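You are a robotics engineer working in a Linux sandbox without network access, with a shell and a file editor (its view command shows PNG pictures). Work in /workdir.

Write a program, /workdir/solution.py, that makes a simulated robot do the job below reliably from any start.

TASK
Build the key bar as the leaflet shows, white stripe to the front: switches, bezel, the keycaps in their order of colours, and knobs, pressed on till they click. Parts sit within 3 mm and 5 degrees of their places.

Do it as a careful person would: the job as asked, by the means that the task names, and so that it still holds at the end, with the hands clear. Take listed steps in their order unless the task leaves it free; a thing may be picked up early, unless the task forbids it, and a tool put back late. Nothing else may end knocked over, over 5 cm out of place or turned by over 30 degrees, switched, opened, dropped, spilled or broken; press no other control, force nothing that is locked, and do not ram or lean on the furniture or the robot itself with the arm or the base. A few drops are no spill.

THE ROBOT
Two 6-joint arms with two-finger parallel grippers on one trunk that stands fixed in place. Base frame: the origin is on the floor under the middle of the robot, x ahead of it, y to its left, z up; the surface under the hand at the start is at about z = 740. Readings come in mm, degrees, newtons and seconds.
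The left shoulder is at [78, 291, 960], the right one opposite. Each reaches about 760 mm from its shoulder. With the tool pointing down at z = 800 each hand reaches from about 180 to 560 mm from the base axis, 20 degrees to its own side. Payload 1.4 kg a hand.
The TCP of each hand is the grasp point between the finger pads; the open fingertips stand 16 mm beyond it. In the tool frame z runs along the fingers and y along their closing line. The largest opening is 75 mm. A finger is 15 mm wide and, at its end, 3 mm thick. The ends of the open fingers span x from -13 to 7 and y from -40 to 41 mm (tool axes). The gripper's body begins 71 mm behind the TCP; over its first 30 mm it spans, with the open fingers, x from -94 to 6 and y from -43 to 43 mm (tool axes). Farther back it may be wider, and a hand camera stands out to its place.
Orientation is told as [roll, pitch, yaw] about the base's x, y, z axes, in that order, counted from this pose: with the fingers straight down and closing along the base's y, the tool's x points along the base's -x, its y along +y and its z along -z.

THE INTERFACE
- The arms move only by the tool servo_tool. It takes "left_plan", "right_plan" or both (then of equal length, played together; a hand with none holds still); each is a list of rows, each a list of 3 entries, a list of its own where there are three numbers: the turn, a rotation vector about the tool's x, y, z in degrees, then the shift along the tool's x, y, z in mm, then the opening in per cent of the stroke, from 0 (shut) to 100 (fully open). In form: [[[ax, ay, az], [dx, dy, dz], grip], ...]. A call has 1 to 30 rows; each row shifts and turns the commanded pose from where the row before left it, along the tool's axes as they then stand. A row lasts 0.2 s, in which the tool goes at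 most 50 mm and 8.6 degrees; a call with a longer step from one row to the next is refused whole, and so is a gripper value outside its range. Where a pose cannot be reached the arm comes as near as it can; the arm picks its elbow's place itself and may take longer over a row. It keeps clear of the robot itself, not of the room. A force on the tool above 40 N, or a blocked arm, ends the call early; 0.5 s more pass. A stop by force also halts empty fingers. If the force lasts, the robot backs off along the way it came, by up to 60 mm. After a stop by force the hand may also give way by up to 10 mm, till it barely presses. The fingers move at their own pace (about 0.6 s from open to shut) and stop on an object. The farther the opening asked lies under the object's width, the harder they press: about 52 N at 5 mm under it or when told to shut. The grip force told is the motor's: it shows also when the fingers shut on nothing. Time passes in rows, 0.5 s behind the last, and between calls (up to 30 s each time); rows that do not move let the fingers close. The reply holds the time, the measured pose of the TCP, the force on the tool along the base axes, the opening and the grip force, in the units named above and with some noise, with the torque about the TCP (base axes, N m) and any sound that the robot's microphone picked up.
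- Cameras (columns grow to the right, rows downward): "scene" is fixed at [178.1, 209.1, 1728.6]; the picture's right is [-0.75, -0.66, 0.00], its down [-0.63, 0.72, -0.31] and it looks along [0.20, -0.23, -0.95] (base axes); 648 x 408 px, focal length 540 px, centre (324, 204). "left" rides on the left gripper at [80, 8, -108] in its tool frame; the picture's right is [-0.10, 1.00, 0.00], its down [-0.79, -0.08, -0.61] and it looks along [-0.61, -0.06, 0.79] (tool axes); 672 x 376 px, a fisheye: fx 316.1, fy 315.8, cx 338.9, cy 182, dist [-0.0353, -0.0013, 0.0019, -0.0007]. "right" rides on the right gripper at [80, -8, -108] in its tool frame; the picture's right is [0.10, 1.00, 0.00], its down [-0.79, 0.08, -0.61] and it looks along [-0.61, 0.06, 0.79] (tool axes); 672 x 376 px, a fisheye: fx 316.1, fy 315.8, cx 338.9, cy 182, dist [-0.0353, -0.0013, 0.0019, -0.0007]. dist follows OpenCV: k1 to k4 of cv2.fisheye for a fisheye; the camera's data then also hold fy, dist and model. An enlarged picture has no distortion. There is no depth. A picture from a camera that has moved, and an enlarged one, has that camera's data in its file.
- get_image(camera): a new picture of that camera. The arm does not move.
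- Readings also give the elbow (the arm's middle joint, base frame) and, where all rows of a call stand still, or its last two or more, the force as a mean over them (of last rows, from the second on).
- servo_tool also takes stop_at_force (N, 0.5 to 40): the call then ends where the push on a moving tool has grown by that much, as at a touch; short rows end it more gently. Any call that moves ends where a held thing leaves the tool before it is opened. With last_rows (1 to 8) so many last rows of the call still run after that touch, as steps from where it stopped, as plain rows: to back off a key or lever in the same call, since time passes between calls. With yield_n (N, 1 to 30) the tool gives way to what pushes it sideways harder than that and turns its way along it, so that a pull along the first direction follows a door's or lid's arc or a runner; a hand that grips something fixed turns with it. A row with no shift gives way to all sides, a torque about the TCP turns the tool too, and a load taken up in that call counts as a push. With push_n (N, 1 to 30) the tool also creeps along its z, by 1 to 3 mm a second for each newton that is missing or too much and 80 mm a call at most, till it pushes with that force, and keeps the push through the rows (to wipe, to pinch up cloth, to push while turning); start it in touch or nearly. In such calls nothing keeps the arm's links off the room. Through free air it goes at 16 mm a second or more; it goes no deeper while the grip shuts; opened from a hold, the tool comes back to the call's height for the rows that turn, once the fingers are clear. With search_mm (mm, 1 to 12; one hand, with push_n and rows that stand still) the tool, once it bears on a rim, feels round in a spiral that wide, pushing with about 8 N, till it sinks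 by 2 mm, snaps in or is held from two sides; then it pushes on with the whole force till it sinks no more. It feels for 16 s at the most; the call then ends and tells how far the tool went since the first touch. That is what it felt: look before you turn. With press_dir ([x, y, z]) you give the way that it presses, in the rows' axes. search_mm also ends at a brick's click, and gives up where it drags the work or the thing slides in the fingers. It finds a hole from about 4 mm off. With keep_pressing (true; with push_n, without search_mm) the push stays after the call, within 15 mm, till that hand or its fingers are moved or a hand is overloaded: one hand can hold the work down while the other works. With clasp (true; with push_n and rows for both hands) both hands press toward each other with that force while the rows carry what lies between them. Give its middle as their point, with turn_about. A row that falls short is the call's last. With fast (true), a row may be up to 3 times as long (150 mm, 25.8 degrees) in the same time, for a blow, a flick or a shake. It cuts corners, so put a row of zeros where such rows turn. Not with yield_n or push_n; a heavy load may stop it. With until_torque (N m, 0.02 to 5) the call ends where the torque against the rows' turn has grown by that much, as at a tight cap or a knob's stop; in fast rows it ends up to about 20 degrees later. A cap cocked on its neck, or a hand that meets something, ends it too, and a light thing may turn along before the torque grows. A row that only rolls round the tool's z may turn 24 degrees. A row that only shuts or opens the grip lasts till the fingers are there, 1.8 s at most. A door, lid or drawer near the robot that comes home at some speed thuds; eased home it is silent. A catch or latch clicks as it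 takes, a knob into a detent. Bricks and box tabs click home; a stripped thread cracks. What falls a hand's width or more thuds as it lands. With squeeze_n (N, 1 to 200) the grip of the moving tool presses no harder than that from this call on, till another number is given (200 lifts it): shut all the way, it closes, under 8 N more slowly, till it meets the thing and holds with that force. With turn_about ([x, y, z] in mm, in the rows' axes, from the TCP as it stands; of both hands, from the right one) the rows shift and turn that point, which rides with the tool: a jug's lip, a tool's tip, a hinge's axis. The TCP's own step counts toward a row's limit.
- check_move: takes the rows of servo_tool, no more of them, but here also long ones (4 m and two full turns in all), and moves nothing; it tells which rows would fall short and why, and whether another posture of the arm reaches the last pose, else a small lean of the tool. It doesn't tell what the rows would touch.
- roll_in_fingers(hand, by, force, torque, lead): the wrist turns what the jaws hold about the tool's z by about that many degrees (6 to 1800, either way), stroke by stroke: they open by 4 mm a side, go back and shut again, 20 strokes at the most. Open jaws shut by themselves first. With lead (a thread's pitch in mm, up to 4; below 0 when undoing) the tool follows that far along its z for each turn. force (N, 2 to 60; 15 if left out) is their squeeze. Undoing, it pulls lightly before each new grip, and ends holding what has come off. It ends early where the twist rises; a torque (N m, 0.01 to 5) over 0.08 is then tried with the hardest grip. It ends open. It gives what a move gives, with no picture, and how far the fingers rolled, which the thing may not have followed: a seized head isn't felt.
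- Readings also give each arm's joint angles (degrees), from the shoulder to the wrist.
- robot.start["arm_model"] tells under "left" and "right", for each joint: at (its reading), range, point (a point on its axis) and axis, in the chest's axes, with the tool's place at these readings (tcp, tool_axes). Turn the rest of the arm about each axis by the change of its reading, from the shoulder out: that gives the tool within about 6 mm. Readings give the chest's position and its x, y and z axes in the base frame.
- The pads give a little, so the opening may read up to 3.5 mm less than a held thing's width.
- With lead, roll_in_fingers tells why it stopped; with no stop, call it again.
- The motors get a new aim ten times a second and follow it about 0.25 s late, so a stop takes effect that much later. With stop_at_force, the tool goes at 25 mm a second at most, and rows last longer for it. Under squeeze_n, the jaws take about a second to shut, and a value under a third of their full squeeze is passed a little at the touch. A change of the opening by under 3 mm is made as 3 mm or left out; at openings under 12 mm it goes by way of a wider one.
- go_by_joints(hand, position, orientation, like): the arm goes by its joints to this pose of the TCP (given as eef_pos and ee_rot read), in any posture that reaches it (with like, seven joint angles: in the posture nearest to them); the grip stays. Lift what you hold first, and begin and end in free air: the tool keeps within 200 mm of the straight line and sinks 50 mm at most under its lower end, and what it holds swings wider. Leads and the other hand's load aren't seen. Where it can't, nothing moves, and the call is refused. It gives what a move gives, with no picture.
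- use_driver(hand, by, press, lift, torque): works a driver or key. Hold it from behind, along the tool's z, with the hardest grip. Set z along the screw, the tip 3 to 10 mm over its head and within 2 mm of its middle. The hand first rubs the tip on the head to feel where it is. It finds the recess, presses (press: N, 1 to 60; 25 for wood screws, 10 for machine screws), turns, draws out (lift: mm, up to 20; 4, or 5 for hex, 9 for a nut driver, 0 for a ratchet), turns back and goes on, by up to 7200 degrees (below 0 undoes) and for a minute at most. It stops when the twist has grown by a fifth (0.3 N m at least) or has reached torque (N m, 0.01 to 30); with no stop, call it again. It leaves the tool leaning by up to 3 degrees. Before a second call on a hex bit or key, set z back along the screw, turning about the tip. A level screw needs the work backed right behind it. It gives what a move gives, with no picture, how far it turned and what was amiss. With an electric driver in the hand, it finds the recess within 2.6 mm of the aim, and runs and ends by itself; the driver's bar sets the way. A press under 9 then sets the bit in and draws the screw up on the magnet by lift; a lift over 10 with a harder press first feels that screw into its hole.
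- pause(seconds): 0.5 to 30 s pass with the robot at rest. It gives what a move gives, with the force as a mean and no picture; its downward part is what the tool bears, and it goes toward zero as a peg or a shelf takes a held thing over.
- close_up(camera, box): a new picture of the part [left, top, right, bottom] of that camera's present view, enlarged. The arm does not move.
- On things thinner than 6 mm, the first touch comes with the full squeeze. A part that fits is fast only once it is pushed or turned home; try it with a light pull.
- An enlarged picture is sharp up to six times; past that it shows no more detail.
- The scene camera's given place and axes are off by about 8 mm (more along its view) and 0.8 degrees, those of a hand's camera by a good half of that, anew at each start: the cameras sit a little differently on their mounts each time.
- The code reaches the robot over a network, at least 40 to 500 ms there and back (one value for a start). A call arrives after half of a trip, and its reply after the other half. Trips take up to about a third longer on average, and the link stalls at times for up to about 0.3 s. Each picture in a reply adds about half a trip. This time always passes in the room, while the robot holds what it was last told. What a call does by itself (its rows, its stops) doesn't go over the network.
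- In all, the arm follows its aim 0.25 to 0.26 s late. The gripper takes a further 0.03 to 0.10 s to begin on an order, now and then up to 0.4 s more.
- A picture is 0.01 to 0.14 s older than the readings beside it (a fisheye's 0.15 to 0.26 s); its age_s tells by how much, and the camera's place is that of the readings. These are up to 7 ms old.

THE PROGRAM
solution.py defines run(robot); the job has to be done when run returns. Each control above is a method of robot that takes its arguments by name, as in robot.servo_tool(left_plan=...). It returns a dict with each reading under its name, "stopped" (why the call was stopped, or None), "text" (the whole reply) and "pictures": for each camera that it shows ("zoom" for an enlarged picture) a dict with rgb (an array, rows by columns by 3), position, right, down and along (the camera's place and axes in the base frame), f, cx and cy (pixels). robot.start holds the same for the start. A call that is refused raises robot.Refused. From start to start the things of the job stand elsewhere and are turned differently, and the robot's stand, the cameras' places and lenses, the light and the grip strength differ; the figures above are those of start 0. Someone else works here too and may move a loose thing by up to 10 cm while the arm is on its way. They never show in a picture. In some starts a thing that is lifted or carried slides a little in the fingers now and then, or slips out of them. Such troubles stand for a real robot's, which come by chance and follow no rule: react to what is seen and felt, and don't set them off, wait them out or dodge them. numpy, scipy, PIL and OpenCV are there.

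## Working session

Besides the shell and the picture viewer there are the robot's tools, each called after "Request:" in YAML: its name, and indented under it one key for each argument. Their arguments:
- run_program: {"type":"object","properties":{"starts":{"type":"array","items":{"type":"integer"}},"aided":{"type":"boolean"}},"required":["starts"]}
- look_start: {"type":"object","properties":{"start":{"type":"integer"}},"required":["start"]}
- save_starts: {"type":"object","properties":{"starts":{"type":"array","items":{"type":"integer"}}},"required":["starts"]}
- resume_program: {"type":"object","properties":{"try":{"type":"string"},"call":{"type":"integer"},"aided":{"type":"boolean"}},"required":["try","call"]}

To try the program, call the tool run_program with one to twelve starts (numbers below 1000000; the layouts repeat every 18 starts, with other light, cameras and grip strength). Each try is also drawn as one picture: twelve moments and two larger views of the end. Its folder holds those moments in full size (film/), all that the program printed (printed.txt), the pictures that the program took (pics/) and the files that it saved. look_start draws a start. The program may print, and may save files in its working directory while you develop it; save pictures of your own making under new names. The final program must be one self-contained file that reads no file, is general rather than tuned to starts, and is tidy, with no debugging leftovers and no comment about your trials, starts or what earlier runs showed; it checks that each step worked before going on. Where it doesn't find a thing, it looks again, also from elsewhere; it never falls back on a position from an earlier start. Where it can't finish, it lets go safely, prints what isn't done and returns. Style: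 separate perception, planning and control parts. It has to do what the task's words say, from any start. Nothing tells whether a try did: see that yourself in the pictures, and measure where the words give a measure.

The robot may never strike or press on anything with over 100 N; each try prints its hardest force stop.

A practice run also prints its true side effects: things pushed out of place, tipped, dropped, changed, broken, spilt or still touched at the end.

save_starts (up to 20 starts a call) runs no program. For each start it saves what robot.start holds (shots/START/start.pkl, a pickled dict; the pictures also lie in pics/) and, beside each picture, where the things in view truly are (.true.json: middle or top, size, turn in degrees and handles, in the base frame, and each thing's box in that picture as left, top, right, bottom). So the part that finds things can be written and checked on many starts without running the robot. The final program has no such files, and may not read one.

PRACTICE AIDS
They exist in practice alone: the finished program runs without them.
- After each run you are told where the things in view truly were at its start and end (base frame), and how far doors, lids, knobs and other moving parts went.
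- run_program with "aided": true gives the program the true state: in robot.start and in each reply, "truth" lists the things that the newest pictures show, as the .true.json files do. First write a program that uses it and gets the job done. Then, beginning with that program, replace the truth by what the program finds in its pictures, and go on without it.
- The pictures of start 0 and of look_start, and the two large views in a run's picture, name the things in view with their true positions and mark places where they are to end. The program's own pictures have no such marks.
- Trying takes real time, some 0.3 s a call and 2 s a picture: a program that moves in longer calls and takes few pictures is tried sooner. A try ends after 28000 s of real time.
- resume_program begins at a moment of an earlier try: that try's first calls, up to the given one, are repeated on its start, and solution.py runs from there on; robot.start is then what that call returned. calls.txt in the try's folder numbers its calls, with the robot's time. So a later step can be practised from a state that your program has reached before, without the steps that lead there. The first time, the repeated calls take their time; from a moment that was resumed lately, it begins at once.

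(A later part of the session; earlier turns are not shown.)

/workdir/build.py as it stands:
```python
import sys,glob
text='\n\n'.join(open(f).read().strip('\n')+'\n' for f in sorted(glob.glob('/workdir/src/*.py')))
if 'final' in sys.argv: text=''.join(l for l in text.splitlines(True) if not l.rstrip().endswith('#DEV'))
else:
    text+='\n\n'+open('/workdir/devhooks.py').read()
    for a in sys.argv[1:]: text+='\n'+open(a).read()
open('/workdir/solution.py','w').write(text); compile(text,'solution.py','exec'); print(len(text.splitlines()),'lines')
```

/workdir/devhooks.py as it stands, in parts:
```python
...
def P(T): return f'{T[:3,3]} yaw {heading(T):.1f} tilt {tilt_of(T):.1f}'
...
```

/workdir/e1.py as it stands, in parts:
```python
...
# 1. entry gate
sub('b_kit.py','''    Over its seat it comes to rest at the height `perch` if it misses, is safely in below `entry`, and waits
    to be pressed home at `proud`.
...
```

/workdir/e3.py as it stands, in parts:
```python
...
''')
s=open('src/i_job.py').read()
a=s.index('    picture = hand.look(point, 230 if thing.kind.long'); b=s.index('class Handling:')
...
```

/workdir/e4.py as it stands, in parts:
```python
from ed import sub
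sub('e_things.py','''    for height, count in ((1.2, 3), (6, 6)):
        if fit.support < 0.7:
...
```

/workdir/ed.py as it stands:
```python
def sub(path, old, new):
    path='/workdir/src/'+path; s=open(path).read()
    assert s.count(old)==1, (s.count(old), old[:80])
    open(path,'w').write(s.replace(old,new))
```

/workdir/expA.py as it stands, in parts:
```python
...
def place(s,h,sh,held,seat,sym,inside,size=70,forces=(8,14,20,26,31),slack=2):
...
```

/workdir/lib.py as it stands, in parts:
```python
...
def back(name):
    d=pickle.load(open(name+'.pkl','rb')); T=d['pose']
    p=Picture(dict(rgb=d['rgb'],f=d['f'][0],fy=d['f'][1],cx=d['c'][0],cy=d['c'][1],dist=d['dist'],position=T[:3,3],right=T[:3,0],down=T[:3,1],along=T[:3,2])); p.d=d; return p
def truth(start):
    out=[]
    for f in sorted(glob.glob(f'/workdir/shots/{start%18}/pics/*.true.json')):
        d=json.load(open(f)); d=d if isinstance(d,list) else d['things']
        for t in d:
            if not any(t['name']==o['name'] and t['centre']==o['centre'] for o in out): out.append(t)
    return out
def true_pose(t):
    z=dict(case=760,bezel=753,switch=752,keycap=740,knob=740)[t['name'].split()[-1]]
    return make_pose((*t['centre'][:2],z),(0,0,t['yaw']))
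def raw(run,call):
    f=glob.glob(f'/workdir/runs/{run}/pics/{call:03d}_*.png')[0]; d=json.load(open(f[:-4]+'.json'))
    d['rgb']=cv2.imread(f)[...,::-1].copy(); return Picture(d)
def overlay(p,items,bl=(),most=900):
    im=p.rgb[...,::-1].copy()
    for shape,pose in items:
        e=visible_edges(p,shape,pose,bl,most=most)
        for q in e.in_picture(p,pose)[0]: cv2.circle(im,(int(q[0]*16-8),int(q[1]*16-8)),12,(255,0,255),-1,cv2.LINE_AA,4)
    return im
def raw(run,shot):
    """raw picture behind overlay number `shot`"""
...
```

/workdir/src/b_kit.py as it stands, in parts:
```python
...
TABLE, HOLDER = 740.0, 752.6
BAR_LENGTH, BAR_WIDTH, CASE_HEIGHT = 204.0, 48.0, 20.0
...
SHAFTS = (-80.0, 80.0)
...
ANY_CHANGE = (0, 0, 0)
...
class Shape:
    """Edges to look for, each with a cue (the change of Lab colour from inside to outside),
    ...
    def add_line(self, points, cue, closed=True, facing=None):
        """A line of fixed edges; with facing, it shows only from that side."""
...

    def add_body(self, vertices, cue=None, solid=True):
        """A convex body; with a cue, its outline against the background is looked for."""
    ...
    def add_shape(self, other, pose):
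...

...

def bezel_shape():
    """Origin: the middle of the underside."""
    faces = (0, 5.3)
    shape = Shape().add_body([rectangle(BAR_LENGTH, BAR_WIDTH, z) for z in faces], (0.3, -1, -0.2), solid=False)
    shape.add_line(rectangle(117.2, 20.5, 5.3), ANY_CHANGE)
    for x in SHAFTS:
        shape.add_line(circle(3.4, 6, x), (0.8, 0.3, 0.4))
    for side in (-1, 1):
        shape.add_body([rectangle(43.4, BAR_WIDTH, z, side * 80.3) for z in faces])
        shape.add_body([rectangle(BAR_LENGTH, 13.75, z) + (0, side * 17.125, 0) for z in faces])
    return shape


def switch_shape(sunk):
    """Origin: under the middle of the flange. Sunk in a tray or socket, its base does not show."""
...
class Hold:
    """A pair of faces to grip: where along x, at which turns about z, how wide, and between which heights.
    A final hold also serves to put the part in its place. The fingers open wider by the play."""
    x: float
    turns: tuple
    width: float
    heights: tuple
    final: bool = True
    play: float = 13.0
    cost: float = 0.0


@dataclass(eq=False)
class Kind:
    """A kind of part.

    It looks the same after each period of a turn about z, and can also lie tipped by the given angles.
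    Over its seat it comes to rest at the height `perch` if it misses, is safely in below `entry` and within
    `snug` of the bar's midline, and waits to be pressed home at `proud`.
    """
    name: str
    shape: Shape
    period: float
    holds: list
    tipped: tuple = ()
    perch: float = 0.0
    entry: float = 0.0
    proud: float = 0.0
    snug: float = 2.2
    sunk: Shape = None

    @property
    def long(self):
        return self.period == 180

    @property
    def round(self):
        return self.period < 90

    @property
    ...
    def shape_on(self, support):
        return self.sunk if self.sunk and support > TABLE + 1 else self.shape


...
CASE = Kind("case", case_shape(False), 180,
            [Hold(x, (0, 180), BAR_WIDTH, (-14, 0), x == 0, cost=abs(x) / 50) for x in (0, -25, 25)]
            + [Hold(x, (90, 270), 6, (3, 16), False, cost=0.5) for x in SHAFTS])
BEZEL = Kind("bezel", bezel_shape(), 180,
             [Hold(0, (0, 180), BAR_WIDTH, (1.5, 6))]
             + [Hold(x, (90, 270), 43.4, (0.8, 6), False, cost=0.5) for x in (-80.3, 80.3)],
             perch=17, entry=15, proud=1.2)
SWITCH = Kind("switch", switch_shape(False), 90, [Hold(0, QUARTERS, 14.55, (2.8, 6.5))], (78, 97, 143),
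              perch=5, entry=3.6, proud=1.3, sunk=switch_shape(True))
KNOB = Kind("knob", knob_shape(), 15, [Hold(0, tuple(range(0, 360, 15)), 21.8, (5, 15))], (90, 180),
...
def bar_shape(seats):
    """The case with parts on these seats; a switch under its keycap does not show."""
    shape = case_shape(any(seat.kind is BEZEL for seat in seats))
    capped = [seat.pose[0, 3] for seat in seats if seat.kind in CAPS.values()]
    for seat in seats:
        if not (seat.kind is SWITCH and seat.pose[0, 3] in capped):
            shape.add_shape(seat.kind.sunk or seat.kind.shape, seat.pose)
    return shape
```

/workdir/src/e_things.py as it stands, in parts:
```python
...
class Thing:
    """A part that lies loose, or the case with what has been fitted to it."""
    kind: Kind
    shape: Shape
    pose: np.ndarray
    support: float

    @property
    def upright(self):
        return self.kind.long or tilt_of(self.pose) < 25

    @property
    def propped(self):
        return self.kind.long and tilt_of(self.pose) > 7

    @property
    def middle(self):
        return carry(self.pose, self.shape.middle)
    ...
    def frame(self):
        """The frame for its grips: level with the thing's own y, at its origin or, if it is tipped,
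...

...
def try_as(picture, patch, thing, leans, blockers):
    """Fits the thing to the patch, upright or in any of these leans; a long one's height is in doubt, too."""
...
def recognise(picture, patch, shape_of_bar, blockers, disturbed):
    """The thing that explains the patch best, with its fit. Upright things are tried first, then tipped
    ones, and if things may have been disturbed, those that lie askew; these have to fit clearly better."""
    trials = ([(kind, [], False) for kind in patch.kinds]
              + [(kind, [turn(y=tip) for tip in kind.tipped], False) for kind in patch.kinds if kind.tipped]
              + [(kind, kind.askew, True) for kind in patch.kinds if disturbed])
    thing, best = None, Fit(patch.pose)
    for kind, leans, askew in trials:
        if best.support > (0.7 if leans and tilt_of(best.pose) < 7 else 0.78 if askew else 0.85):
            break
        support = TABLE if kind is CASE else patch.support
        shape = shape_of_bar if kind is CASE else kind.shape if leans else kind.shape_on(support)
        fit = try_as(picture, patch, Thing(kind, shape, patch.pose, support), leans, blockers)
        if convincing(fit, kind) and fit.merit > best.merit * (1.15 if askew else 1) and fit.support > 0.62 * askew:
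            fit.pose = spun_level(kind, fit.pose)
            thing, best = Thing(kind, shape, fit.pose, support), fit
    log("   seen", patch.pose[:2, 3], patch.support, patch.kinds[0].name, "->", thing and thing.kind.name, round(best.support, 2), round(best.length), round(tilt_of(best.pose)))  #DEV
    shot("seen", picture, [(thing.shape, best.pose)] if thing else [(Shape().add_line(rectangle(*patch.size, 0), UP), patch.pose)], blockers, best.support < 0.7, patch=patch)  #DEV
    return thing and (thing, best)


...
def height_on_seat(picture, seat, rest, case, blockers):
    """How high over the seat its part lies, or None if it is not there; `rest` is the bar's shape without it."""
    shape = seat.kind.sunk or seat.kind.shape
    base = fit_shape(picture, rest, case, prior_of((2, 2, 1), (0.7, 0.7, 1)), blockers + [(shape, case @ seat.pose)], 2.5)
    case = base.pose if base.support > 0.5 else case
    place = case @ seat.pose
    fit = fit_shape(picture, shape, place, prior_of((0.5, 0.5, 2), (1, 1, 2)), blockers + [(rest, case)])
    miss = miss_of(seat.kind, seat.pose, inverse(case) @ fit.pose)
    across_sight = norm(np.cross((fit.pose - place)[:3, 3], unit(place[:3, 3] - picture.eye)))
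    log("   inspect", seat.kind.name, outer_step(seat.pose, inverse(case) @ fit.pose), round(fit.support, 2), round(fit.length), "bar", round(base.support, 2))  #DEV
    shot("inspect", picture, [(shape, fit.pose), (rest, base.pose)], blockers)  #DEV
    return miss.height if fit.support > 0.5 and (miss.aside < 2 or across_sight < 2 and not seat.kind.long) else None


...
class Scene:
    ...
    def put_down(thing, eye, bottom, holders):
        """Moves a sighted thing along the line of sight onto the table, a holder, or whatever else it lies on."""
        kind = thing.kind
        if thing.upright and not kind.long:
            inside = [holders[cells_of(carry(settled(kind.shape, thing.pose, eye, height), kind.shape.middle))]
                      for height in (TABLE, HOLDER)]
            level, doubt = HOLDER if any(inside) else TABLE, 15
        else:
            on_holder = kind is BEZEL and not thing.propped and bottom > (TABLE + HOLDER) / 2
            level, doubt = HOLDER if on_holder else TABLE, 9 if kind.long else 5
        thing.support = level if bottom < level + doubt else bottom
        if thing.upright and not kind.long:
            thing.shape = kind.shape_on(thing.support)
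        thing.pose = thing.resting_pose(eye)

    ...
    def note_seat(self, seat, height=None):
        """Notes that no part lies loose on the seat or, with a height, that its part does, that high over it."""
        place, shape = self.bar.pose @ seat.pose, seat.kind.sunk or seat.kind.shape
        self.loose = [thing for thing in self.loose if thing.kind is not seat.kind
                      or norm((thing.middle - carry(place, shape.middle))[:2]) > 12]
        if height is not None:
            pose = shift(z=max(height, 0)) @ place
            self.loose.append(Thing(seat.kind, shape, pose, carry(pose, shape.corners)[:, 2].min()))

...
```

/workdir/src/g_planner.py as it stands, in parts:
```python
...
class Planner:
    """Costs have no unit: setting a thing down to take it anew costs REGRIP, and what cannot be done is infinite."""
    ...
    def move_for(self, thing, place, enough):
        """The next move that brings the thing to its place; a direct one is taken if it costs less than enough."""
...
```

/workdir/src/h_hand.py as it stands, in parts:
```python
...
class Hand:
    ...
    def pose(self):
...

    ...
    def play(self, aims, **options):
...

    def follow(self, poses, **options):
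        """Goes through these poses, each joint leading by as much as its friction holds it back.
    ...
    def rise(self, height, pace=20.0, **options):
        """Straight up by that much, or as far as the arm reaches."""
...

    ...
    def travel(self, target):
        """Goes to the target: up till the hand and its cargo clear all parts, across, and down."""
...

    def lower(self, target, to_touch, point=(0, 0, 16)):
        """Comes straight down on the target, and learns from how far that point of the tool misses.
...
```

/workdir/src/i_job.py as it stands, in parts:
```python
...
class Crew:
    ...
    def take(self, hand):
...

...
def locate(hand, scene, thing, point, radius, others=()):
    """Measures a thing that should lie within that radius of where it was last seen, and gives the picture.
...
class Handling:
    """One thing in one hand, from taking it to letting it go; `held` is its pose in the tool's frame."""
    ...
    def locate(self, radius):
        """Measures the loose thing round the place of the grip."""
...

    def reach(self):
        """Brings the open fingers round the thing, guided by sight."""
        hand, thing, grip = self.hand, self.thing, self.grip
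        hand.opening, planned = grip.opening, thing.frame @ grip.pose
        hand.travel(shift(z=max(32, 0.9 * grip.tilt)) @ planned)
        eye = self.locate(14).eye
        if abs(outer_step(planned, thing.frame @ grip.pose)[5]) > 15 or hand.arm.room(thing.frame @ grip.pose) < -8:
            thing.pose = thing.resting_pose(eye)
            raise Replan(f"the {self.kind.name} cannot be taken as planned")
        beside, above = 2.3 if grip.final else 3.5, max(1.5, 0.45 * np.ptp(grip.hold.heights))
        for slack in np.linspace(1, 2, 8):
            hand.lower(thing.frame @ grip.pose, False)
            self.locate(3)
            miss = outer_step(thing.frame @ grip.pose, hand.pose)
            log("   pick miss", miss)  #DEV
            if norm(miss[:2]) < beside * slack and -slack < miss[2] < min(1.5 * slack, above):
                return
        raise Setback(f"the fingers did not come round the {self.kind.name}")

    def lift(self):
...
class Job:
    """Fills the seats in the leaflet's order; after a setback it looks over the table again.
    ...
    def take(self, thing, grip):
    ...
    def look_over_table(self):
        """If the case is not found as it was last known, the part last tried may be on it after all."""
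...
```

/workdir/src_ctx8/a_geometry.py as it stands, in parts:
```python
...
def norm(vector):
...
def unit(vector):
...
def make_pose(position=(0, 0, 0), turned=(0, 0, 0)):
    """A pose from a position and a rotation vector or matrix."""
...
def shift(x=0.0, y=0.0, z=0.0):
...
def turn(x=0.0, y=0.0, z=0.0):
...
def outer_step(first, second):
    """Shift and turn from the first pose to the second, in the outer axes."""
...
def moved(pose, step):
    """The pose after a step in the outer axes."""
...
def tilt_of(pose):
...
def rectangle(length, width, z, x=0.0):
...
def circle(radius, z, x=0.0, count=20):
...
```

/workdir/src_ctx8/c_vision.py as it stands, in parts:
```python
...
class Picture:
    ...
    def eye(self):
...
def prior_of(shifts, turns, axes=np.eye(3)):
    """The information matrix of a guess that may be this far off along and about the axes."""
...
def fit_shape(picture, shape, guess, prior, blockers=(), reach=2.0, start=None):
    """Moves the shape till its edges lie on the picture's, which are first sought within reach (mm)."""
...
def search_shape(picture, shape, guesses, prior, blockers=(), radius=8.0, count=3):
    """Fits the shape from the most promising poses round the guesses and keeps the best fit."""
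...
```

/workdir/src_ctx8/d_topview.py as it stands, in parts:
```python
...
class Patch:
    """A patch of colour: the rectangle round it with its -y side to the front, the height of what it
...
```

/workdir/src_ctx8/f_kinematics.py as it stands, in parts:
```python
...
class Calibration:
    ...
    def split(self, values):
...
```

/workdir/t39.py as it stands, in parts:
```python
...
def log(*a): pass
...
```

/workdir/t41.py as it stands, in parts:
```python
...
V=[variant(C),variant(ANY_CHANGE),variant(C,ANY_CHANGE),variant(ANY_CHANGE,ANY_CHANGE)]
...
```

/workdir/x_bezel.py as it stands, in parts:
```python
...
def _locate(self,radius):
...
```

```bash
cd /workdir && cat > t42.py <<'EOF'
exec(open('t41.py').read().split('for f in sorted(glob')[0])
import re
for run in ('038_start7','038_start9','038_start12','038_start13','038_start15','038_start36'):
    L=open(f'runs/{run}/log.txt').read().split('\n'); n=0
    tb=[t for t in truth(int(run.split('start')[1])) if t['name']=='bezel'][0]
    for i,l in enumerate(L):
        m=re.match(r'\s+seen \[\s*(\S+)\s+(\S+)\s*\] (\S+) bezel',l)
        if not m: continue
        n+=1
        if n>4: break
        p=raw(run,int(L[i+1].split()[1][:3]))
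        patch=Patch(make_pose((float(m[1]),float(m[2]),746),(0,0,tb['yaw'])),None,float(m[3]),[BEZEL]); out=[]; fits=[]
        for s in (V[0],V[1]):
            fit=try_as(p,patch,Thing(BEZEL,s,patch.pose,patch.support),[],[]); fits.append(fit)
            out.append(f'tilt {tilt_of(fit.pose):.1f} {fit.support:.2f}')
        print(run,m[3],round(norm(p.eye-fits[0].pose[:3,3])),' | '.join(out),outer_step(fits[0].pose,fits[1].pose))
EOF
timeout 560 python3 t42.py
```

```text
Traceback (most recent call last):
  File "/workdir/t42.py", line 5, in <module>
    tb=[t for t in truth(int(run.split('start')[1])) if t['name']=='bezel'][0]
       ~~~~~~~~~~~~~~~~~~~~~~~~~~~~~~~~~~~~~~~~~~~~~~~~~~~~~~~~~~~~~~~~~~~~^^^
IndexError: list index out of range
```

```bash
cd /workdir && python3 -c "
exec(open('lib.py').read())
print([(t['name'],t['centre'],t['yaw']) for t in truth(7)])"; sed -i "s/if t\['name'\]=='bezel'\]\[0\]/if t['name'].endswith('bezel')][0]/" t42.py; timeout 560 python3 t42.py
```

```text
[('key bar case', [323.0, 235.0, 758.0], -91.0), ('wooden bezel', [555.0, 299.0, 756.0], -96.0), ('key switch', [423.0, 344.0, 755.0], -100.0), ('key switch', [417.0, 308.0, 755.0], -100.0), ('key switch', [396.0, 242.0, 748.0], -3.0), ('key switch', [460.0, 338.0, 755.0], -100.0), ('key switch', [454.0, 302.0, 755.0], -100.0), ('key switch', [448.0, 267.0, 755.0], -100.0), ('red keycap', [481.0, 34.0, 746.0], -82.0), ('orange keycap', [561.0, -36.0, 746.0], -82.0), ('yellow keycap', [512.0, -46.0, 746.0], -65.0), ('green keycap', [529.0, 20.0, 746.0], -125.0), ('blue keycap', [314.0, 38.0, 746.0], 27.0), ('white keycap', [442.0, -157.0, 746.0], -108.0), ('black volume knob', [418.0, 37.0, 748.0], -74.0), ('black volume knob', [640.0, -91.0, 748.0], -103.0)]
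038_start7 752.6 473 tilt 1.7 0.80 | tilt 1.8 0.99 [-0.22 -0.01  0.21 -0.06 -0.17 -0.04]
038_start7 752.6 510 tilt 1.9 0.79 | tilt 1.9 0.99 [-1.19 -0.76  1.21 -0.07  0.06 -0.07]
038_start7 752.6 423 tilt 2.6 0.83 | tilt 2.1 1.00 [ 0.6   0.11 -0.72  0.35  0.22  0.26]
038_start7 752.6 659 tilt 1.8 0.78 | tilt 1.6 0.97 [-0.45 -0.72  0.4   0.08 -0.2   0.09]
038_start9 740.0 486 tilt 4.2 0.77 | tilt 5.0 0.81 [110.9  -44.67 -67.54  -0.7    9.17  -3.55]
038_start9 752.6 514 tilt 4.7 0.76 | tilt 4.8 0.95 [-2.19  1.31  1.78  0.27  0.02  0.37]
038_start9 740.0 623 tilt 4.2 0.77 | tilt 4.4 0.98 [-1.64  0.94  1.2   0.1  -0.13  0.2 ]
038_start9 740.0 490 tilt 1.5 0.72 | tilt 1.4 0.96 [-0.46 -0.24  0.21  0.01 -0.38  0.05]
038_start12 752.6 429 tilt 3.6 0.80 | tilt 3.7 0.99 [-0.25  0.07  0.15  0.03 -0.13  0.08]
038_start12 752.6 462 tilt 3.9 0.81 | tilt 3.8 0.98 [-1.23  0.9   1.23  0.18  0.09  0.19]
038_start12 752.6 569 tilt 3.6 0.79 | tilt 3.6 0.99 [-1.04  0.7   0.88  0.05  0.    0.07]
038_start12 752.6 490 tilt 5.9 0.62 | tilt 4.7 0.75 [-15.52 -14.27  10.21   1.2    1.8    1.41]
038_start13 752.6 359 tilt 2.4 0.84 | tilt 2.4 1.00 [ 0.02  0.03  0.04 -0.07  0.16  0.  ]
038_start13 752.6 444 tilt 2.5 0.84 | tilt 2.4 0.94 [-0.19 -0.01  0.22  0.08  0.01  0.08]
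038_start13 752.6 389 tilt 2.8 0.97 | tilt 2.8 0.99 [-0.29  0.05  0.43  0.18 -0.03  0.09]
038_start13 752.6 485 tilt 1.8 0.80 | tilt 1.9 0.99 [-0.06  0.09  0.04 -0.05 -0.02 -0.04]
038_start15 752.6 479 tilt 1.7 0.81 | tilt 1.6 0.99 [-0.04 -0.05  0.09  0.08 -0.02  0.06]
038_start15 752.6 685 tilt 0.9 0.78 | tilt 1.0 0.97 [-0.75 -1.44  0.82  0.03 -0.13 -0.01]
038_start15 752.6 604 tilt 1.0 0.77 | tilt 1.1 0.99 [-0.52 -0.73  0.52  0.03 -0.13  0.01]
038_start15 752.6 587 tilt 1.5 0.80 | tilt 1.6 0.99 [-0.48 -1.21  0.69  0.05 -0.07  0.01]
038_start36 752.6 424 tilt 2.8 0.81 | tilt 2.6 0.99 [-0.07 -0.02  0.11  0.03 -0.12  0.06]
038_start36 752.6 372 tilt 2.6 0.97 | tilt 2.4 0.99 [-0.1   0.02  0.16  0.03 -0.18  0.04]
038_start36 752.6 460 tilt 2.9 0.81 | tilt 2.9 1.00 [-0.1   0.06  0.13 -0.02 -0.09 -0.02]
038_start36 752.6 549 tilt 2.6 0.92 | tilt 2.4 0.99 [-2.23 -2.66  2.39 -0.25  0.11 -0.19]
```

```bash
cd /workdir && cp -r src src_ctx9 && cat ed.py && python3 - <<'EOF'
from ed import sub
sub('b_kit.py','''def bezel_shape():
    """Origin: the middle of the underside."""
    faces = (0, 5.3)
    shape = Shape().add_body([rectangle(BAR_LENGTH, BAR_WIDTH, z) for z in faces], (0.3, -1, -0.2), solid=False)''','''def bezel_shape(cue):
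    """Origin: the middle of the underside."""
    faces = (0, 5.3)
    shape = Shape().add_body([rectangle(BAR_LENGTH, BAR_WIDTH, z) for z in faces], cue, solid=False)''')
sub('b_kit.py','''    A final hold also serves to put the part in its place. The fingers open wider by the play."""''','''    A final hold also serves to put the part in its place. The fingers open wider by the play,
    and along the faces they may land farther off by the leeway."""''')
sub('b_kit.py','''    play: float = 13.0
    cost: float = 0.0
''','''    play: float = 13.0
    cost: float = 0.0
    leeway: float = 0.0
''')
sub('b_kit.py','''    `snug` of the bar's midline, and waits to be pressed home at `proud`.
''','''    `snug` of the bar's midline, and waits to be pressed home at `proud`.
    It may look otherwise `on_holder`, and when it is `sunk` in its seat.
''')
sub('b_kit.py','''    sunk: Shape = None

''','''    on_holder: Shape = None
    sunk: Shape = None

''')
sub('b_kit.py','''        return self.sunk if self.sunk and support > TABLE + 1 else self.shape''','''        return self.on_holder if self.on_holder and support > TABLE + 1 else self.shape''')
sub('b_kit.py','''BEZEL = Kind("bezel", bezel_shape(), 180,''','''BEZEL = Kind("bezel", bezel_shape((0.3, -1, -0.2)), 180,''')
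sub('b_kit.py','''(0.8, 6), False, cost=0.5) for x in (-80.3, 80.3)],
             perch=17, entry=15, proud=1.2)''','''(0.8, 6), False, cost=0.5, leeway=7) for x in (-80.3, 80.3)],
             perch=17, entry=15, proud=1.2, on_holder=bezel_shape(ANY_CHANGE))''')
sub('b_kit.py','''perch=5, entry=3.6, proud=1.3, sunk=switch_shape(True))''','''perch=5, entry=3.6, proud=1.3, on_holder=switch_shape(True), sunk=switch_shape(True))''')
sub('b_kit.py','''    kind: Kind
    pose: np.ndarray

''','''    kind: Kind
    pose: np.ndarray

    @property
    def shape(self):
        return self.kind.sunk or self.kind.shape

''')
sub('b_kit.py','shape.add_shape(seat.kind.sunk or seat.kind.shape, seat.pose)','shape.add_shape(seat.shape, seat.pose)')
sub('e_things.py','''        shape = shape_of_bar if kind is CASE else kind.shape if leans else kind.shape_on(support)''','''        shape = shape_of_bar if kind is CASE else kind.shape if leans or kind.long else kind.shape_on(support)''')
sub('e_things.py','''    shape = seat.kind.sunk or seat.kind.shape
    base =''','''    shape = seat.shape
    base =''')
sub('e_things.py','''        place, shape = self.bar.pose @ seat.pose, seat.kind.sunk or seat.kind.shape''','''        place, shape = self.bar.pose @ seat.pose, seat.shape''')
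sub('e_things.py','''        if thing.upright and not kind.long:
            thing.shape = kind.shape_on(thing.support)''','''        if thing.upright and kind is not CASE:
            thing.shape = kind.shape_on(thing.support)''')
sub('i_job.py','''            log("   pick miss", miss)  #DEV
            if norm(miss[:2]) < beside * slack and -slack < miss[2] < min(1.5 * slack, above):''','''            log("   pick miss", miss)  #DEV
            closing = unit(hand.pose[:2, 1])
            along, across = miss[:2] @ closing, abs(miss[:2] @ (-closing[1], closing[0]))
            aside = np.hypot(along, max(across - grip.hold.leeway, 0))
            if aside < beside * slack and -slack < miss[2] < min(1.5 * slack, above):''')
EOF
python3 build.py x_bezel.py
```

```text
def sub(path, old, new):
    path='/workdir/src/'+path; s=open(path).read()
    assert s.count(old)==1, (s.count(old), old[:80])
    open(path,'w').write(s.replace(old,new))
2460 lines
```

Request:
run_program:
  starts: [9,27,45,12]
  aided: true

```text
start 9: the program ran to its end; ended at 133 s after 115 calls; force stops 0; side effects: none; picture: runs/041_start9/film.png
truly, at the start (base frame, mm): key bar case middle [688.0, -256.0, 758.0], turned 92.0 degrees; wooden bezel middle [737.0, 25.0, 756.0], turned -96.0 degrees; key switch middle [496.0, 60.0, 755.0], turned -82.0 degrees; key switch middle [501.0, 24.0, 755.0], turned -82.0 degrees; key switch middle [473.0, -6.0, 748.0], turned 79.0 degrees; key switch middle [533.0, 65.0, 755.0], turned -82.0 degrees; key switch middle [538.0, 30.0, 755.0], turned -82.0 degrees; key switch middle [543.0, -6.0, 755.0], turned -82.0 degrees; red keycap middle [379.0, -248.0, 746.0], turned -87.0 degrees; orange keycap middle [445.0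, -280.0, 746.0], turned -118.0 degrees; yellow keycap middle [482.0, -112.0, 746.0], turned -80.0 degrees; green keycap middle [519.0, -204.0, 746.0], turned 99.0 degrees; blue keycap middle [415.0, -88.0, 746.0], turned -75.0 degrees; white keycap middle [453.0, -217.0, 746.0], turned -67.0 degrees; black volume knob middle [582.0, -230.0, 748.0], turned -125.0 degrees; black volume knob middle [582.0, -294.0, 748.0], turned -63.0 degrees
truly, at the end (base frame, mm): key bar case middle [688.0, -256.0, 758.0], turned 92.0 degrees; wooden bezel middle [494.0, 128.0, 743.0], turned -165.0 degrees; key switch middle [496.0, 60.0, 755.0], turned -82.0 degrees; key switch middle [501.0, 24.0, 755.0], turned -82.0 degrees; key switch middle [473.0, -6.0, 748.0], turned 79.0 degrees; key switch middle [533.0, 65.0, 755.0], turned -82.0 degrees; key switch middle [538.0, 30.0, 755.0], turned -82.0 degrees; key switch middle [543.0, -6.0, 755.0], turned -82.0 degrees; red keycap middle [379.0, -248.0, 746.0], turned -87.0 degrees; orange keycap middle [445.0, -280.0, 746.0], turned -118.0 degrees; yellow keycap middle [482.0, -112.0, 746.0], turned -80.0 degrees; green keycap middle [519.0, -204.0, 746.0], turned 99.0 degrees; blue keycap middle [415.0, -88.0, 746.0], turned -75.0 degrees; white keycap middle [453.0, -217.0, 746.0], turned -67.0 degrees; black volume knob middle [582.0, -230.0, 748.0], turned -125.0 degrees; black volume knob middle [582.0, -294.0, 748.0], turned -63.0 degrees

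start 27: the program ran to its end; ended at 254 s after 187 calls; force stops 0; side effects: none; picture: runs/041_start27/film.png
truly, at the start (base frame, mm): key bar case middle [688.0, -256.0, 758.0], turned 92.0 degrees; wooden bezel middle [737.0, 25.0, 756.0], turned -96.0 degrees; key switch middle [496.0, 60.0, 755.0], turned -82.0 degrees; key switch middle [501.0, 24.0, 755.0], turned -82.0 degrees; key switch middle [473.0, -6.0, 748.0], turned 79.0 degrees; key switch middle [533.0, 65.0, 755.0], turned -82.0 degrees; key switch middle [538.0, 30.0, 755.0], turned -82.0 degrees; key switch middle [543.0, -6.0, 755.0], turned -82.0 degrees; red keycap middle [379.0, -248.0, 746.0], turned -87.0 degrees; orange keycap middle [445.0, -280.0, 746.0], turned -118.0 degrees; yellow keycap middle [482.0, -112.0, 746.0], turned -80.0 degrees; green keycap middle [519.0, -204.0, 746.0], turned 99.0 degrees; blue keycap middle [415.0, -88.0, 746.0], turned -75.0 degrees; white keycap middle [453.0, -217.0, 746.0], turned -67.0 degrees; black volume knob middle [582.0, -230.0, 748.0], turned -125.0 degrees; black volume knob middle [582.0, -294.0, 748.0], turned -63.0 degrees
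truly, at the end (base frame, mm): key bar case middle [688.0, -256.0, 758.0], turned 92.0 degrees; wooden bezel middle [691.0, 29.0, 751.0], turned -91.0 degrees; key switch middle [496.0, 60.0, 755.0], turned -82.0 degrees; key switch middle [501.0, 24.0, 755.0], turned -82.0 degrees; key switch middle [473.0, -6.0, 748.0], turned 79.0 degrees; key switch middle [533.0, 65.0, 755.0], turned -82.0 degrees; key switch middle [538.0, 30.0, 755.0], turned -82.0 degrees; key switch middle [543.0, -6.0, 755.0], turned -82.0 degrees; red keycap middle [379.0, -248.0, 746.0], turned -87.0 degrees; orange keycap middle [445.0, -280.0, 746.0], turned -118.0 degrees; yellow keycap middle [482.0, -112.0, 746.0], turned -80.0 degrees; green keycap middle [519.0, -204.0, 746.0], turned 99.0 degrees; blue keycap middle [415.0, -88.0, 746.0], turned -75.0 degrees; white keycap middle [453.0, -217.0, 746.0], turned -67.0 degrees; black volume knob middle [582.0, -230.0, 748.0], turned -125.0 degrees; black volume knob middle [582.0, -294.0, 748.0], turned -63.0 degrees

start 45: the program ran to its end; ended at 380 s after 226 calls; force stops 0; side effects: none; picture: runs/041_start45/film.png
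truly, at the start (base frame, mm): key bar case middle [688.0, -256.0, 758.0], turned 92.0 degrees; wooden bezel middle [737.0, 25.0, 756.0], turned -96.0 degrees; key switch middle [496.0, 60.0, 755.0], turned -82.0 degrees; key switch middle [501.0, 24.0, 755.0], turned -82.0 degrees; key switch middle [473.0, -6.0, 748.0], turned 79.0 degrees; key switch middle [533.0, 65.0, 755.0], turned -82.0 degrees; key switch middle [538.0, 30.0, 755.0], turned -82.0 degrees; key switch middle [543.0, -6.0, 755.0], turned -82.0 degrees; red keycap middle [379.0, -248.0, 746.0], turned -87.0 degrees; orange keycap middle [445.0, -280.0, 746.0], turned -118.0 degrees; yellow keycap middle [482.0, -112.0, 746.0], turned -80.0 degrees; green keycap middle [519.0, -204.0, 746.0], turned 99.0 degrees; blue keycap middle [415.0, -88.0, 746.0], turned -75.0 degrees; white keycap middle [453.0, -217.0, 746.0], turned -67.0 degrees; black volume knob middle [582.0, -230.0, 748.0], turned -125.0 degrees; black volume knob middle [582.0, -294.0, 748.0], turned -63.0 degrees
truly, at the end (base frame, mm): key bar case middle [688.0, -256.0, 758.0], turned 92.0 degrees; wooden bezel middle [491.0, 136.0, 743.0], turned -150.0 degrees; key switch middle [496.0, 60.0, 755.0], turned -82.0 degrees; key switch middle [501.0, 24.0, 755.0], turned -82.0 degrees; key switch middle [473.0, -6.0, 748.0], turned 79.0 degrees; key switch middle [533.0, 65.0, 755.0], turned -82.0 degrees; key switch middle [538.0, 30.0, 755.0], turned -82.0 degrees; key switch middle [543.0, -6.0, 755.0], turned -82.0 degrees; red keycap middle [379.0, -248.0, 746.0], turned -87.0 degrees; orange keycap middle [445.0, -280.0, 746.0], turned -118.0 degrees; yellow keycap middle [482.0, -112.0, 746.0], turned -80.0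 degrees; green keycap middle [519.0, -204.0, 746.0], turned 99.0 degrees; blue keycap middle [415.0, -88.0, 746.0], turned -75.0 degrees; white keycap middle [453.0, -217.0, 746.0], turned -67.0 degrees; black volume knob middle [582.0, -230.0, 748.0], turned -125.0 degrees; black volume knob middle [582.0, -294.0, 748.0], turned -63.0 degrees

start 12: the program ran to its end; ended at 106 s after 103 calls; force stops 0; side effects: none; picture: runs/041_start12/film.png
truly, at the start (base frame, mm): key bar case middle [499.0, -40.0, 758.0], turned 49.0 degrees; wooden bezel middle [675.0, 41.0, 756.0], turned -95.0 degrees; key switch middle [450.0, 158.0, 755.0], turned -74.0 degrees; key switch middle [459.0, 123.0, 755.0], turned -74.0 degrees; key switch middle [469.0, 89.0, 755.0], turned -74.0 degrees; key switch middle [486.0, 168.0, 755.0], turned -74.0 degrees; key switch middle [496.0, 134.0, 755.0], turned -74.0 degrees; key switch middle [506.0, 99.0, 755.0], turned -74.0 degrees; red keycap middle [464.0, -170.0, 746.0], turned 127.0 degrees; orange keycap middle [630.0, -210.0, 746.0], turned 120.0 degrees; yellow keycap middle [627.0, -261.0, 746.0], turned -102.0 degrees; green keycap middle [616.0, -319.0, 746.0], turned -92.0 degrees; blue keycap middle [537.0, -280.0, 746.0], turned -108.0 degrees; white keycap middle [496.0, -292.0, 746.0], turned -52.0 degrees; black volume knob middle [586.0, -257.0, 748.0], turned -84.0 degrees; black volume knob middle [507.0, -180.0, 748.0], turned -88.0 degrees
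truly, at the end (base frame, mm): key bar case middle [499.0, -40.0, 758.0], turned 49.0 degrees; wooden bezel middle [395.0, 54.0, 743.0], turned -89.0 degrees; key switch middle [450.0, 158.0, 755.0], turned -74.0 degrees; key switch middle [459.0, 123.0, 755.0], turned -74.0 degrees; key switch middle [469.0, 89.0, 755.0], turned -74.0 degrees; key switch middle [486.0, 168.0, 755.0], turned -74.0 degrees; key switch middle [496.0, 134.0, 755.0], turned -74.0 degrees; key switch middle [506.0, 99.0, 755.0], turned -74.0 degrees; red keycap middle [464.0, -170.0, 746.0], turned 127.0 degrees; orange keycap middle [630.0, -210.0, 746.0], turned 120.0 degrees; yellow keycap middle [627.0, -261.0, 746.0], turned -102.0 degrees; green keycap middle [616.0, -319.0, 746.0], turned -92.0 degrees; blue keycap middle [537.0, -280.0, 746.0], turned -108.0 degrees; white keycap middle [496.0, -292.0, 746.0], turned -52.0 degrees; black volume knob middle [586.0, -257.0, 748.0], turned -84.0 degrees; black volume knob middle [507.0, -180.0, 748.0], turned -88.0 degrees
```

```bash
cd /workdir; for s in 9 27 45; do echo == $s; sed -n '/^SEAT/,$p' runs/041_start$s/log.txt | grep -v '^      \|   >\|   seen\|   bottom\|stripe \|^THING\|edge \|settle\|holder' | sed 's/  */ /g; s/\[ /[/g' | cut -c1-150 | awk '/TRUTH/{if($0==last)next; last=$0} {print}' | head -60; done
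```

```text
== 9
SEAT 6
TAKE bezel [739.74 16.34 752.6 ] yaw -95.8 tilt 0.0 left x -80.3 tilt 57 joints [19.42 89.06 23.85 11.88 101.47 7.34]
 TRUTH wooden bezel [737.0, 25.0, 756.0] -96.0
 located bezel [-5.94 -2.36 3.87 -0.41 -0.53 0.04] 0.94 508
 located bezel [-7.42 1.51 -0.1 -0.05 -0.31 1.57] 0.96 493
 pick miss [9.76 -1.38 0.67 -0.16 0.07 -1.73]
 hoist short 17.5
 TRUTH wooden bezel [729.0, 26.0, 769.0] -96.0
 held [0. -0.03 -0.16 -0.08 0.16 0.16] 0.94 432 
 TRUTH wooden bezel [496.0, 126.0, 776.0] -165.0
 held [0. -0. -0.23 -0.14 0.16 -0.16] 0.78 352 
 TRUTH wooden bezel [495.0, 127.0, 750.0] -165.0
 held [0. -0.01 0.25 0.16 -0.17 0.23] 0.71 330 
 set down [-0.12 -0.75 3.23 -0.22 -0.25 -0.28] 1.9
 touch down [-0.13 -1.04 3.73 -0.22 -0.25 -0.28] 0.7
 TRUTH wooden bezel [494.0, 128.0, 743.0] -165.0
 located bezel [1.84 -6.22 3.34 -0.36 -0.05 -0.17] 0.98 592
DONE
== 27
SEAT 6
TAKE bezel [737.36 20.58 752.6 ] yaw -95.9 tilt 0.0 left x -80.3 tilt 57 joints [19.08 85.92 29.8 8.97 101.07 7.3 ]
 TRUTH wooden bezel [737.0, 25.0, 756.0] -96.0
 located bezel [-6.38 -5.02 4. -0.43 -0.6 -0. ] 0.93 513
 located bezel [-9.9 1.06 -0.28 0.05 0.56 1.93] 0.75 413
 pick miss [13.35 0.63 3.89 -0.23 0.03 -2.05]
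 TRUTH wooden bezel [734.0, 25.0, 756.0] -94.0
 located bezel [-9.65 0.23 0.16 0.05 0.43 2.15] 0.93 489
 pick miss [14.11 -1. 3.66 -0.39 -0.14 -2.3 ]
 TRUTH wooden bezel [725.0, 29.0, 756.0] -88.0
 located bezel [-10.65 1.62 -0.01 -0.11 -0.05 3.65] 0.93 510
 pick miss [16.4 -0.08 2.67 -0.25 0.05 -3.42]
 TRUTH wooden bezel [712.0, 33.0, 756.0] -81.0
 located bezel [-5.53 -0.17 -0.69 0.06 -0.3 4.64] 0.95 410
 pick miss [12.82 0.98 1.52 -0.47 -0.27 -4.4 ]
 TRUTH wooden bezel [691.0, 29.0, 751.0] -91.0
 located bezel [1.23 3.45 -4.46 -0.62 0.74 -2.15] 0.52 235
 located bezel [6.76 4.12 -4.67 -0.63 0.77 -1.22] 0.53 313
SETBACK the bezel is not where it was
SEAT 6
TAKE bezel [697.69 18.44 740. ] yaw -90.9 tilt 0.0 left x -80.3 tilt 48 joints [21.11 77.94 42.65 14.21 104.87 13.88]
 located bezel [-12.08 2.3 10.63 -3.46 0.06 2.07] 0.71 433
 located bezel [-4.75 0.18 1.07 -1.07 0.01 -1.47] 0.82 435
 pick miss [3.04 -1.27 -0.06 -0.46 -0.23 1.65]
SETBACK the fingers shut at 1.0 mm, not on the bezel
SEAT 6
TAKE bezel [680.85 20.93 751.69] yaw -90.3 tilt 4.5 left x -80.3 tilt 48 joints [21.63 70.5 55.09 9.43 105.67 14.69]
 located bezel [7.41 2.11 0.63 0.02 -0.68 -0.09] 0.82 558
 located bezel [0.78 -1.73 4.48 0.09 0.17 0.26] 0.27 140
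 located bezel [-7.98 -0.09 -0.38 -0.12 0.83 -0.34] 0.81 434
 pick miss [5.66 0.11 1.38 0.01 -0.25 0.94]
SETBACK the fingers shut at 0.0 mm, not on the bezel
== 45
SEAT 6
TAKE bezel [732.19 11.57 752.6 ] yaw -96.8 tilt 0.0 left x -80.3 tilt 57 joints [19.9 85.5 31.17 8.13 101.03 7.21]
 TRUTH wooden bezel [737.0, 25.0, 756.0] -96.0
 located bezel [-3.79 -2.94 3.03 -0.43 -0.22 0.46] 0.95 564
 located bezel [-8.66 1.57 -0.01 0.07 0.39 0.97] 0.9 513
 pick miss [12.42 -0.48 5.56 -0.41 -0.25 -1.21]
 TRUTH wooden bezel [734.0, 25.0, 756.0] -95.0
 located bezel [-10.59 2.6 0.14 0.01 0.62 1.89] 0.88 489
 pick miss [13.44 -2.95 3.25 0.01 -0.3 -1.8 ]
 TRUTH wooden bezel [723.0, 30.0, 756.0] -88.0
 located bezel [-9.88 1.12 -0.2 -0.16 -0.17 1.21] 0.83 474
 pick miss [12.77 -1.07 2.32 -0.27 -0.35 -1.38]
 TRUTH wooden bezel [705.0, 35.0, 756.0] -85.0
 located bezel [1.54 -0.04 -0.04 -0.07 0.22 -0.98] 0.29 109
 located bezel [3.2 -11.32 0.43 -0.04 -0.23 1.45] 0.31 134
SETBACK the bezel is not where it was
 TRUTH wooden bezel [696.0, 33.0, 752.0] -90.0
camera right [-2.21 -1.1 -0.5 -0.03 0.09 -0.01] 0.87
 TRUTH wooden bezel [689.0, 31.0, 750.0] -94.0
SEAT 6
TAKE bezel [683.1 16.48 748.35] yaw -95.0 tilt 17.8 left x -80.3 tilt 30 joints [20.89 72.78 52.19 9.37 101.38 11.23]
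 located bezel [2.32 -0.13 0.41 0.23 -0.51 0.44] 0.88 602
 located bezel [-4.35 1.62 0.71 0.06 1.2 0.19] 0.84 463
 pick miss [2.08 -0.82 -2.76 -0.07 -1.4 -0.55]
 TRUTH wooden bezel [687.0, 31.0, 750.0] -95.0
 located bezel [-3.58 0.22 -0.6 0.13 1.92 -1.2 ] 0.95 547
 pick miss [1.16 -0.57 1.25 -0.53 -2.36 1.16]
 hoist short 11.8
 TRUTH wooden bezel [681.0, 33.0, 767.0] -95.0
 held [0.12 0.06 0.02 0.35 -0.04 -1.11] 0.92 453 
 TRUTH wooden bezel [493.0, 136.0, 770.0] -150.0
 held [0.13 0.05 0.01 0.34 -0.02 -1.07] 0.9 441 
 TRUTH wooden bezel [491.0, 136.0, 743.0] -150.0
 held [0.07 0.28 0.44 -0.36 -0.4 -0.79] 0.95 468 
 set down [-0.46 -0.51 1.62 0.46 0.51 -0.08] 2.5
 touch down [-0.17 -0.25 2.82 0.5 0.44 -0.13] 2.6
 located bezel [1.37 -4.12 2.95 -0.26 0.14 -0.26] 0.98 661
DONE
```

```bash
cd /workdir && cat > t43.py <<'EOF'
exec(open('t39.py').read().split('for f in sorted')[0])
import re
def variant(levels,slot,cue=ANY_CHANGE):
    shape = Shape().add_body([rectangle(BAR_LENGTH-2*i, BAR_WIDTH-2*i, z) for z,i in levels], cue, solid=False)
    shape.add_line(rectangle(117.2, 20.5, slot), ANY_CHANGE)
    for x in SHAFTS:
        shape.add_line(circle(3.4, 6, x), (0.8, 0.3, 0.4))
    for side in (-1, 1):
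        shape.add_body([rectangle(43.4, BAR_WIDTH, z, side * 80.3) for z in (0,slot)])
        shape.add_body([rectangle(BAR_LENGTH, 13.75, z) + (0, side * 17.125, 0) for z in (0,slot)])
    return shape
V=[variant([(0,0),(5.3,0)],5.3),variant([(0,0),(5.3,0),(6,0.7)],5.3),variant([(0,0),(5.3,0),(6,0.7)],6),variant([(0,0),(6,0)],6)]
ims=[]
for run in ('041_start9','041_start27','041_start45','041_start12'):
    L=open(f'runs/{run}/log.txt').read().split('\n')
    i0=[i for i,l in enumerate(L) if l.startswith('TAKE')][0]
    shots=[int(l.split()[1][:3]) for l in L[i0:] if l.endswith('_locate')][:2]
    tb=[t for t in truth(int(run.split('start')[1])) if t['name'].endswith('bezel')][0]; T=true_pose(tb)
    ps=[raw(run,s) for s in shots]
    for s in V:
        fits=[]; g=T
        for p in ps:
            pr=prior_of((20,20,20),(4,4,4))
            fit=search_shape(p,s,[shift(z=z)@turn(0,0,0)@moved(g,np.array([0,0,0,0,0,a])) for z in (-8,-4,0,4,8,12) for a in (-3,0,3)],pr,[],20,9) if not fits else search_shape(p,s,[shift(z=z)@g for z in (-1,0,1)],prior_of((10,10,2),(.7,.7,2)),[],5,5)
            for _ in range(3): fit=fit_shape(p,s,fit.pose,pr if not fits else prior_of((10,10,2),(.7,.7,2)),[],1.0)
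            fits.append(fit); g=fit.pose
        print(run,outer_step(T,fits[0].pose),round(fits[0].support,2),'->',outer_step(fits[0].pose,fits[1].pose),round(fits[1].support,2),round(ps[1].eye[2]-fits[1].pose[2,3],1))
        if run=='041_start27' and s in (V[0],V[2]): ims.append(overlay(ps[1],[(s,fits[1].pose)],[],300)[::-1,::-1])
cv2.imwrite('view/b.png',np.hstack(ims))
EOF
python3 t43.py
```

```text
041_start9 [-13.38  -9.23  21.77   2.33   5.09   3.51] 0.68 -> [ 2.53 -5.87  3.39 -0.93 -0.16  1.29] 0.7 -11.5
041_start9 [-16.52  -9.32  22.45   2.45   6.35   3.6 ] 0.67 -> [-1.8   1.55  2.74 -1.09 -0.28  3.08] 0.52 -11.5
041_start9 [-3.35 -8.76 18.28  2.21  4.08  3.34] 0.68 -> [ 3.36  5.56 -0.51 -0.69 -0.   -0.29] 0.5 -4.1
041_start9 [-4.13 -8.9  18.46  2.15  4.35  3.12] 0.67 -> [10.69  2.68 -0.56 -0.69 -0.35  3.23] 0.53 -4.2
041_start27 [ 86.68 -38.64 -10.79   0.89 -10.45   0.96] 0.68 -> [-5.28 -2.65  2.02 -0.43  1.   -3.83] 0.66 25.9
041_start27 [ 81.79 -37.03  -9.53   0.91  -9.1    0.7 ] 0.83 -> [-8.5  -0.6   1.59  0.1   0.33  0.05] 0.62 25.0
041_start27 [-17.24  -9.8   18.01   2.19   0.9    1.59] 0.72 -> [-3.07  1.92 -0.55 -0.01  0.3  -1.85] 0.54 -0.4
041_start27 [-17.86  -9.85  18.13   2.17   1.19   1.46] 0.73 -> [-6.38  2.63  0.94 -0.16  0.13  2.48] 0.56 -2.0
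041_start45 [ 24.54 -18.49   4.51   1.62  -2.15   1.71] 0.73 -> [-3.69 11.4   1.01  0.22 -0.24  0.08] 0.22 12.3
041_start45 [ 21.25 -18.32   5.39   1.74  -0.92   1.73] 0.72 -> [-5.87 14.11  0.16  0.18 -0.3   0.03] 0.22 12.3
041_start45 [ 38.89 -19.26  -0.59   1.07  -4.41   0.95] 0.67 -> [-9.89 -5.25  0.09  0.84  4.98 -6.11] 0.61 18.3
041_start45 [ 37.64 -19.18  -0.33   1.29  -3.77   1.28] 0.69 -> [-15.41  -2.25   0.41   0.66   4.79  -5.98] 0.65 17.7
041_start12 [-19.55  -6.79  16.92   1.03   6.28   2.75] 0.76 -> [-25.12   4.75   3.59  -0.86   1.17  -2.36] 0.82 17.8
041_start12 [ 4.95 -8.97 17.99 -2.83  1.29 -5.15] 0.71 -> [-1.25 -0.55  0.49  2.34  1.39  0.28] 0.67 19.8
041_start12 [10.66 -7.72 12.49 -0.77 -5.76  0.47] 0.9 -> [-9.17 -0.61  3.38  0.2   1.87  0.33] 0.97 22.4
041_start12 [ 9.23 -7.81 12.95 -0.74 -5.05  0.43] 0.91 -> [-8.39 -0.67  2.98  0.14  1.36  0.05] 0.97 22.4
```

```bash
cd /workdir && cat > t44.py <<'EOF'
exec(open('t43.py').read().split('ims=[]')[0])
for f in sorted(glob.glob('runs/03[6-9]_*/*_locate.pkl')+glob.glob('runs/04*/*_locate.pkl')):
    p=back(f[:-4])
    if p.d['kind']=='bezel': print(f[5:-11],round(p.eye[2]),end='; ')
EOF
python3 t44.py
```

```text
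036_start11/191 822; 037_start12/315 785; 037_start12/353 799; 037_start12/354 771; 037_start16/218 824; 038_start12/193 794; 038_start12/194 814; 038_start12/195 824; 038_start12/287 779; 038_start9/296 782; 038_start9/396 783; 039_start27/096 812; 039_start27/147 810; 039_start27/197 820; 039_start30/096 828; 039_start45/106 812; 039_start45/160 815; 039_start45/210 812; 039_start9/112 804; 039_start9/168 811; 040_start27/098 805; 040_start27/102 764; 040_start27/159 759; 040_start27/160 758; 040_start45/108 763; 040_start9/113 803; 040_start9/171 803; 041_start27/107 757; 041_start27/108 757; 041_start27/162 779; 041_start45/110 760; 041_start45/111 760; 
```

```bash
cd /workdir && cat > x_bezel2.py <<'EOF'
_shot=shot
def shot(tag,p,items=(),bl=(),full=False,**k): _shot(tag,p,items,bl,full or tag=='locate',**k)
def run(robot):
    job=Job(robot)
    job.scene=job.look_over_table(); job.planner=Planner(job.crew.hands,job.scene,job.failed_grips)
    bezel=[t for t in job.scene.loose if t.kind is BEZEL][0]
    log('SEAT 6')
    move=job.planner.move_for(bezel,shift(400,0,760)@turn(z=-90),3)
    grip=move.grip; hand=job.crew.take(grip.hand); h=Handling(job.scene,bezel,grip)
    log('TAKE',grip.tilt,P(bezel.pose))
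    hand.opening=grip.opening
    hand.travel(shift(z=max(32,0.9*grip.tilt))@bezel.frame@grip.pose); h.locate(14)
    g=bezel.pose.copy(); tool=bezel.frame@grip.pose
    for z in (36,24,14):
        hand.follow([shift(z=z)@tool]); h.locate(3); log('POSE',z,P(bezel.pose),hand.joints); bezel.pose=g.copy()
    hand.lower(tool,False); h.locate(3); log('POSE',0,P(bezel.pose),hand.joints,outer_step(tool,hand.pose))
    hand.rise(40)
EOF
python3 build.py x_bezel2.py
```

```text
2453 lines
```

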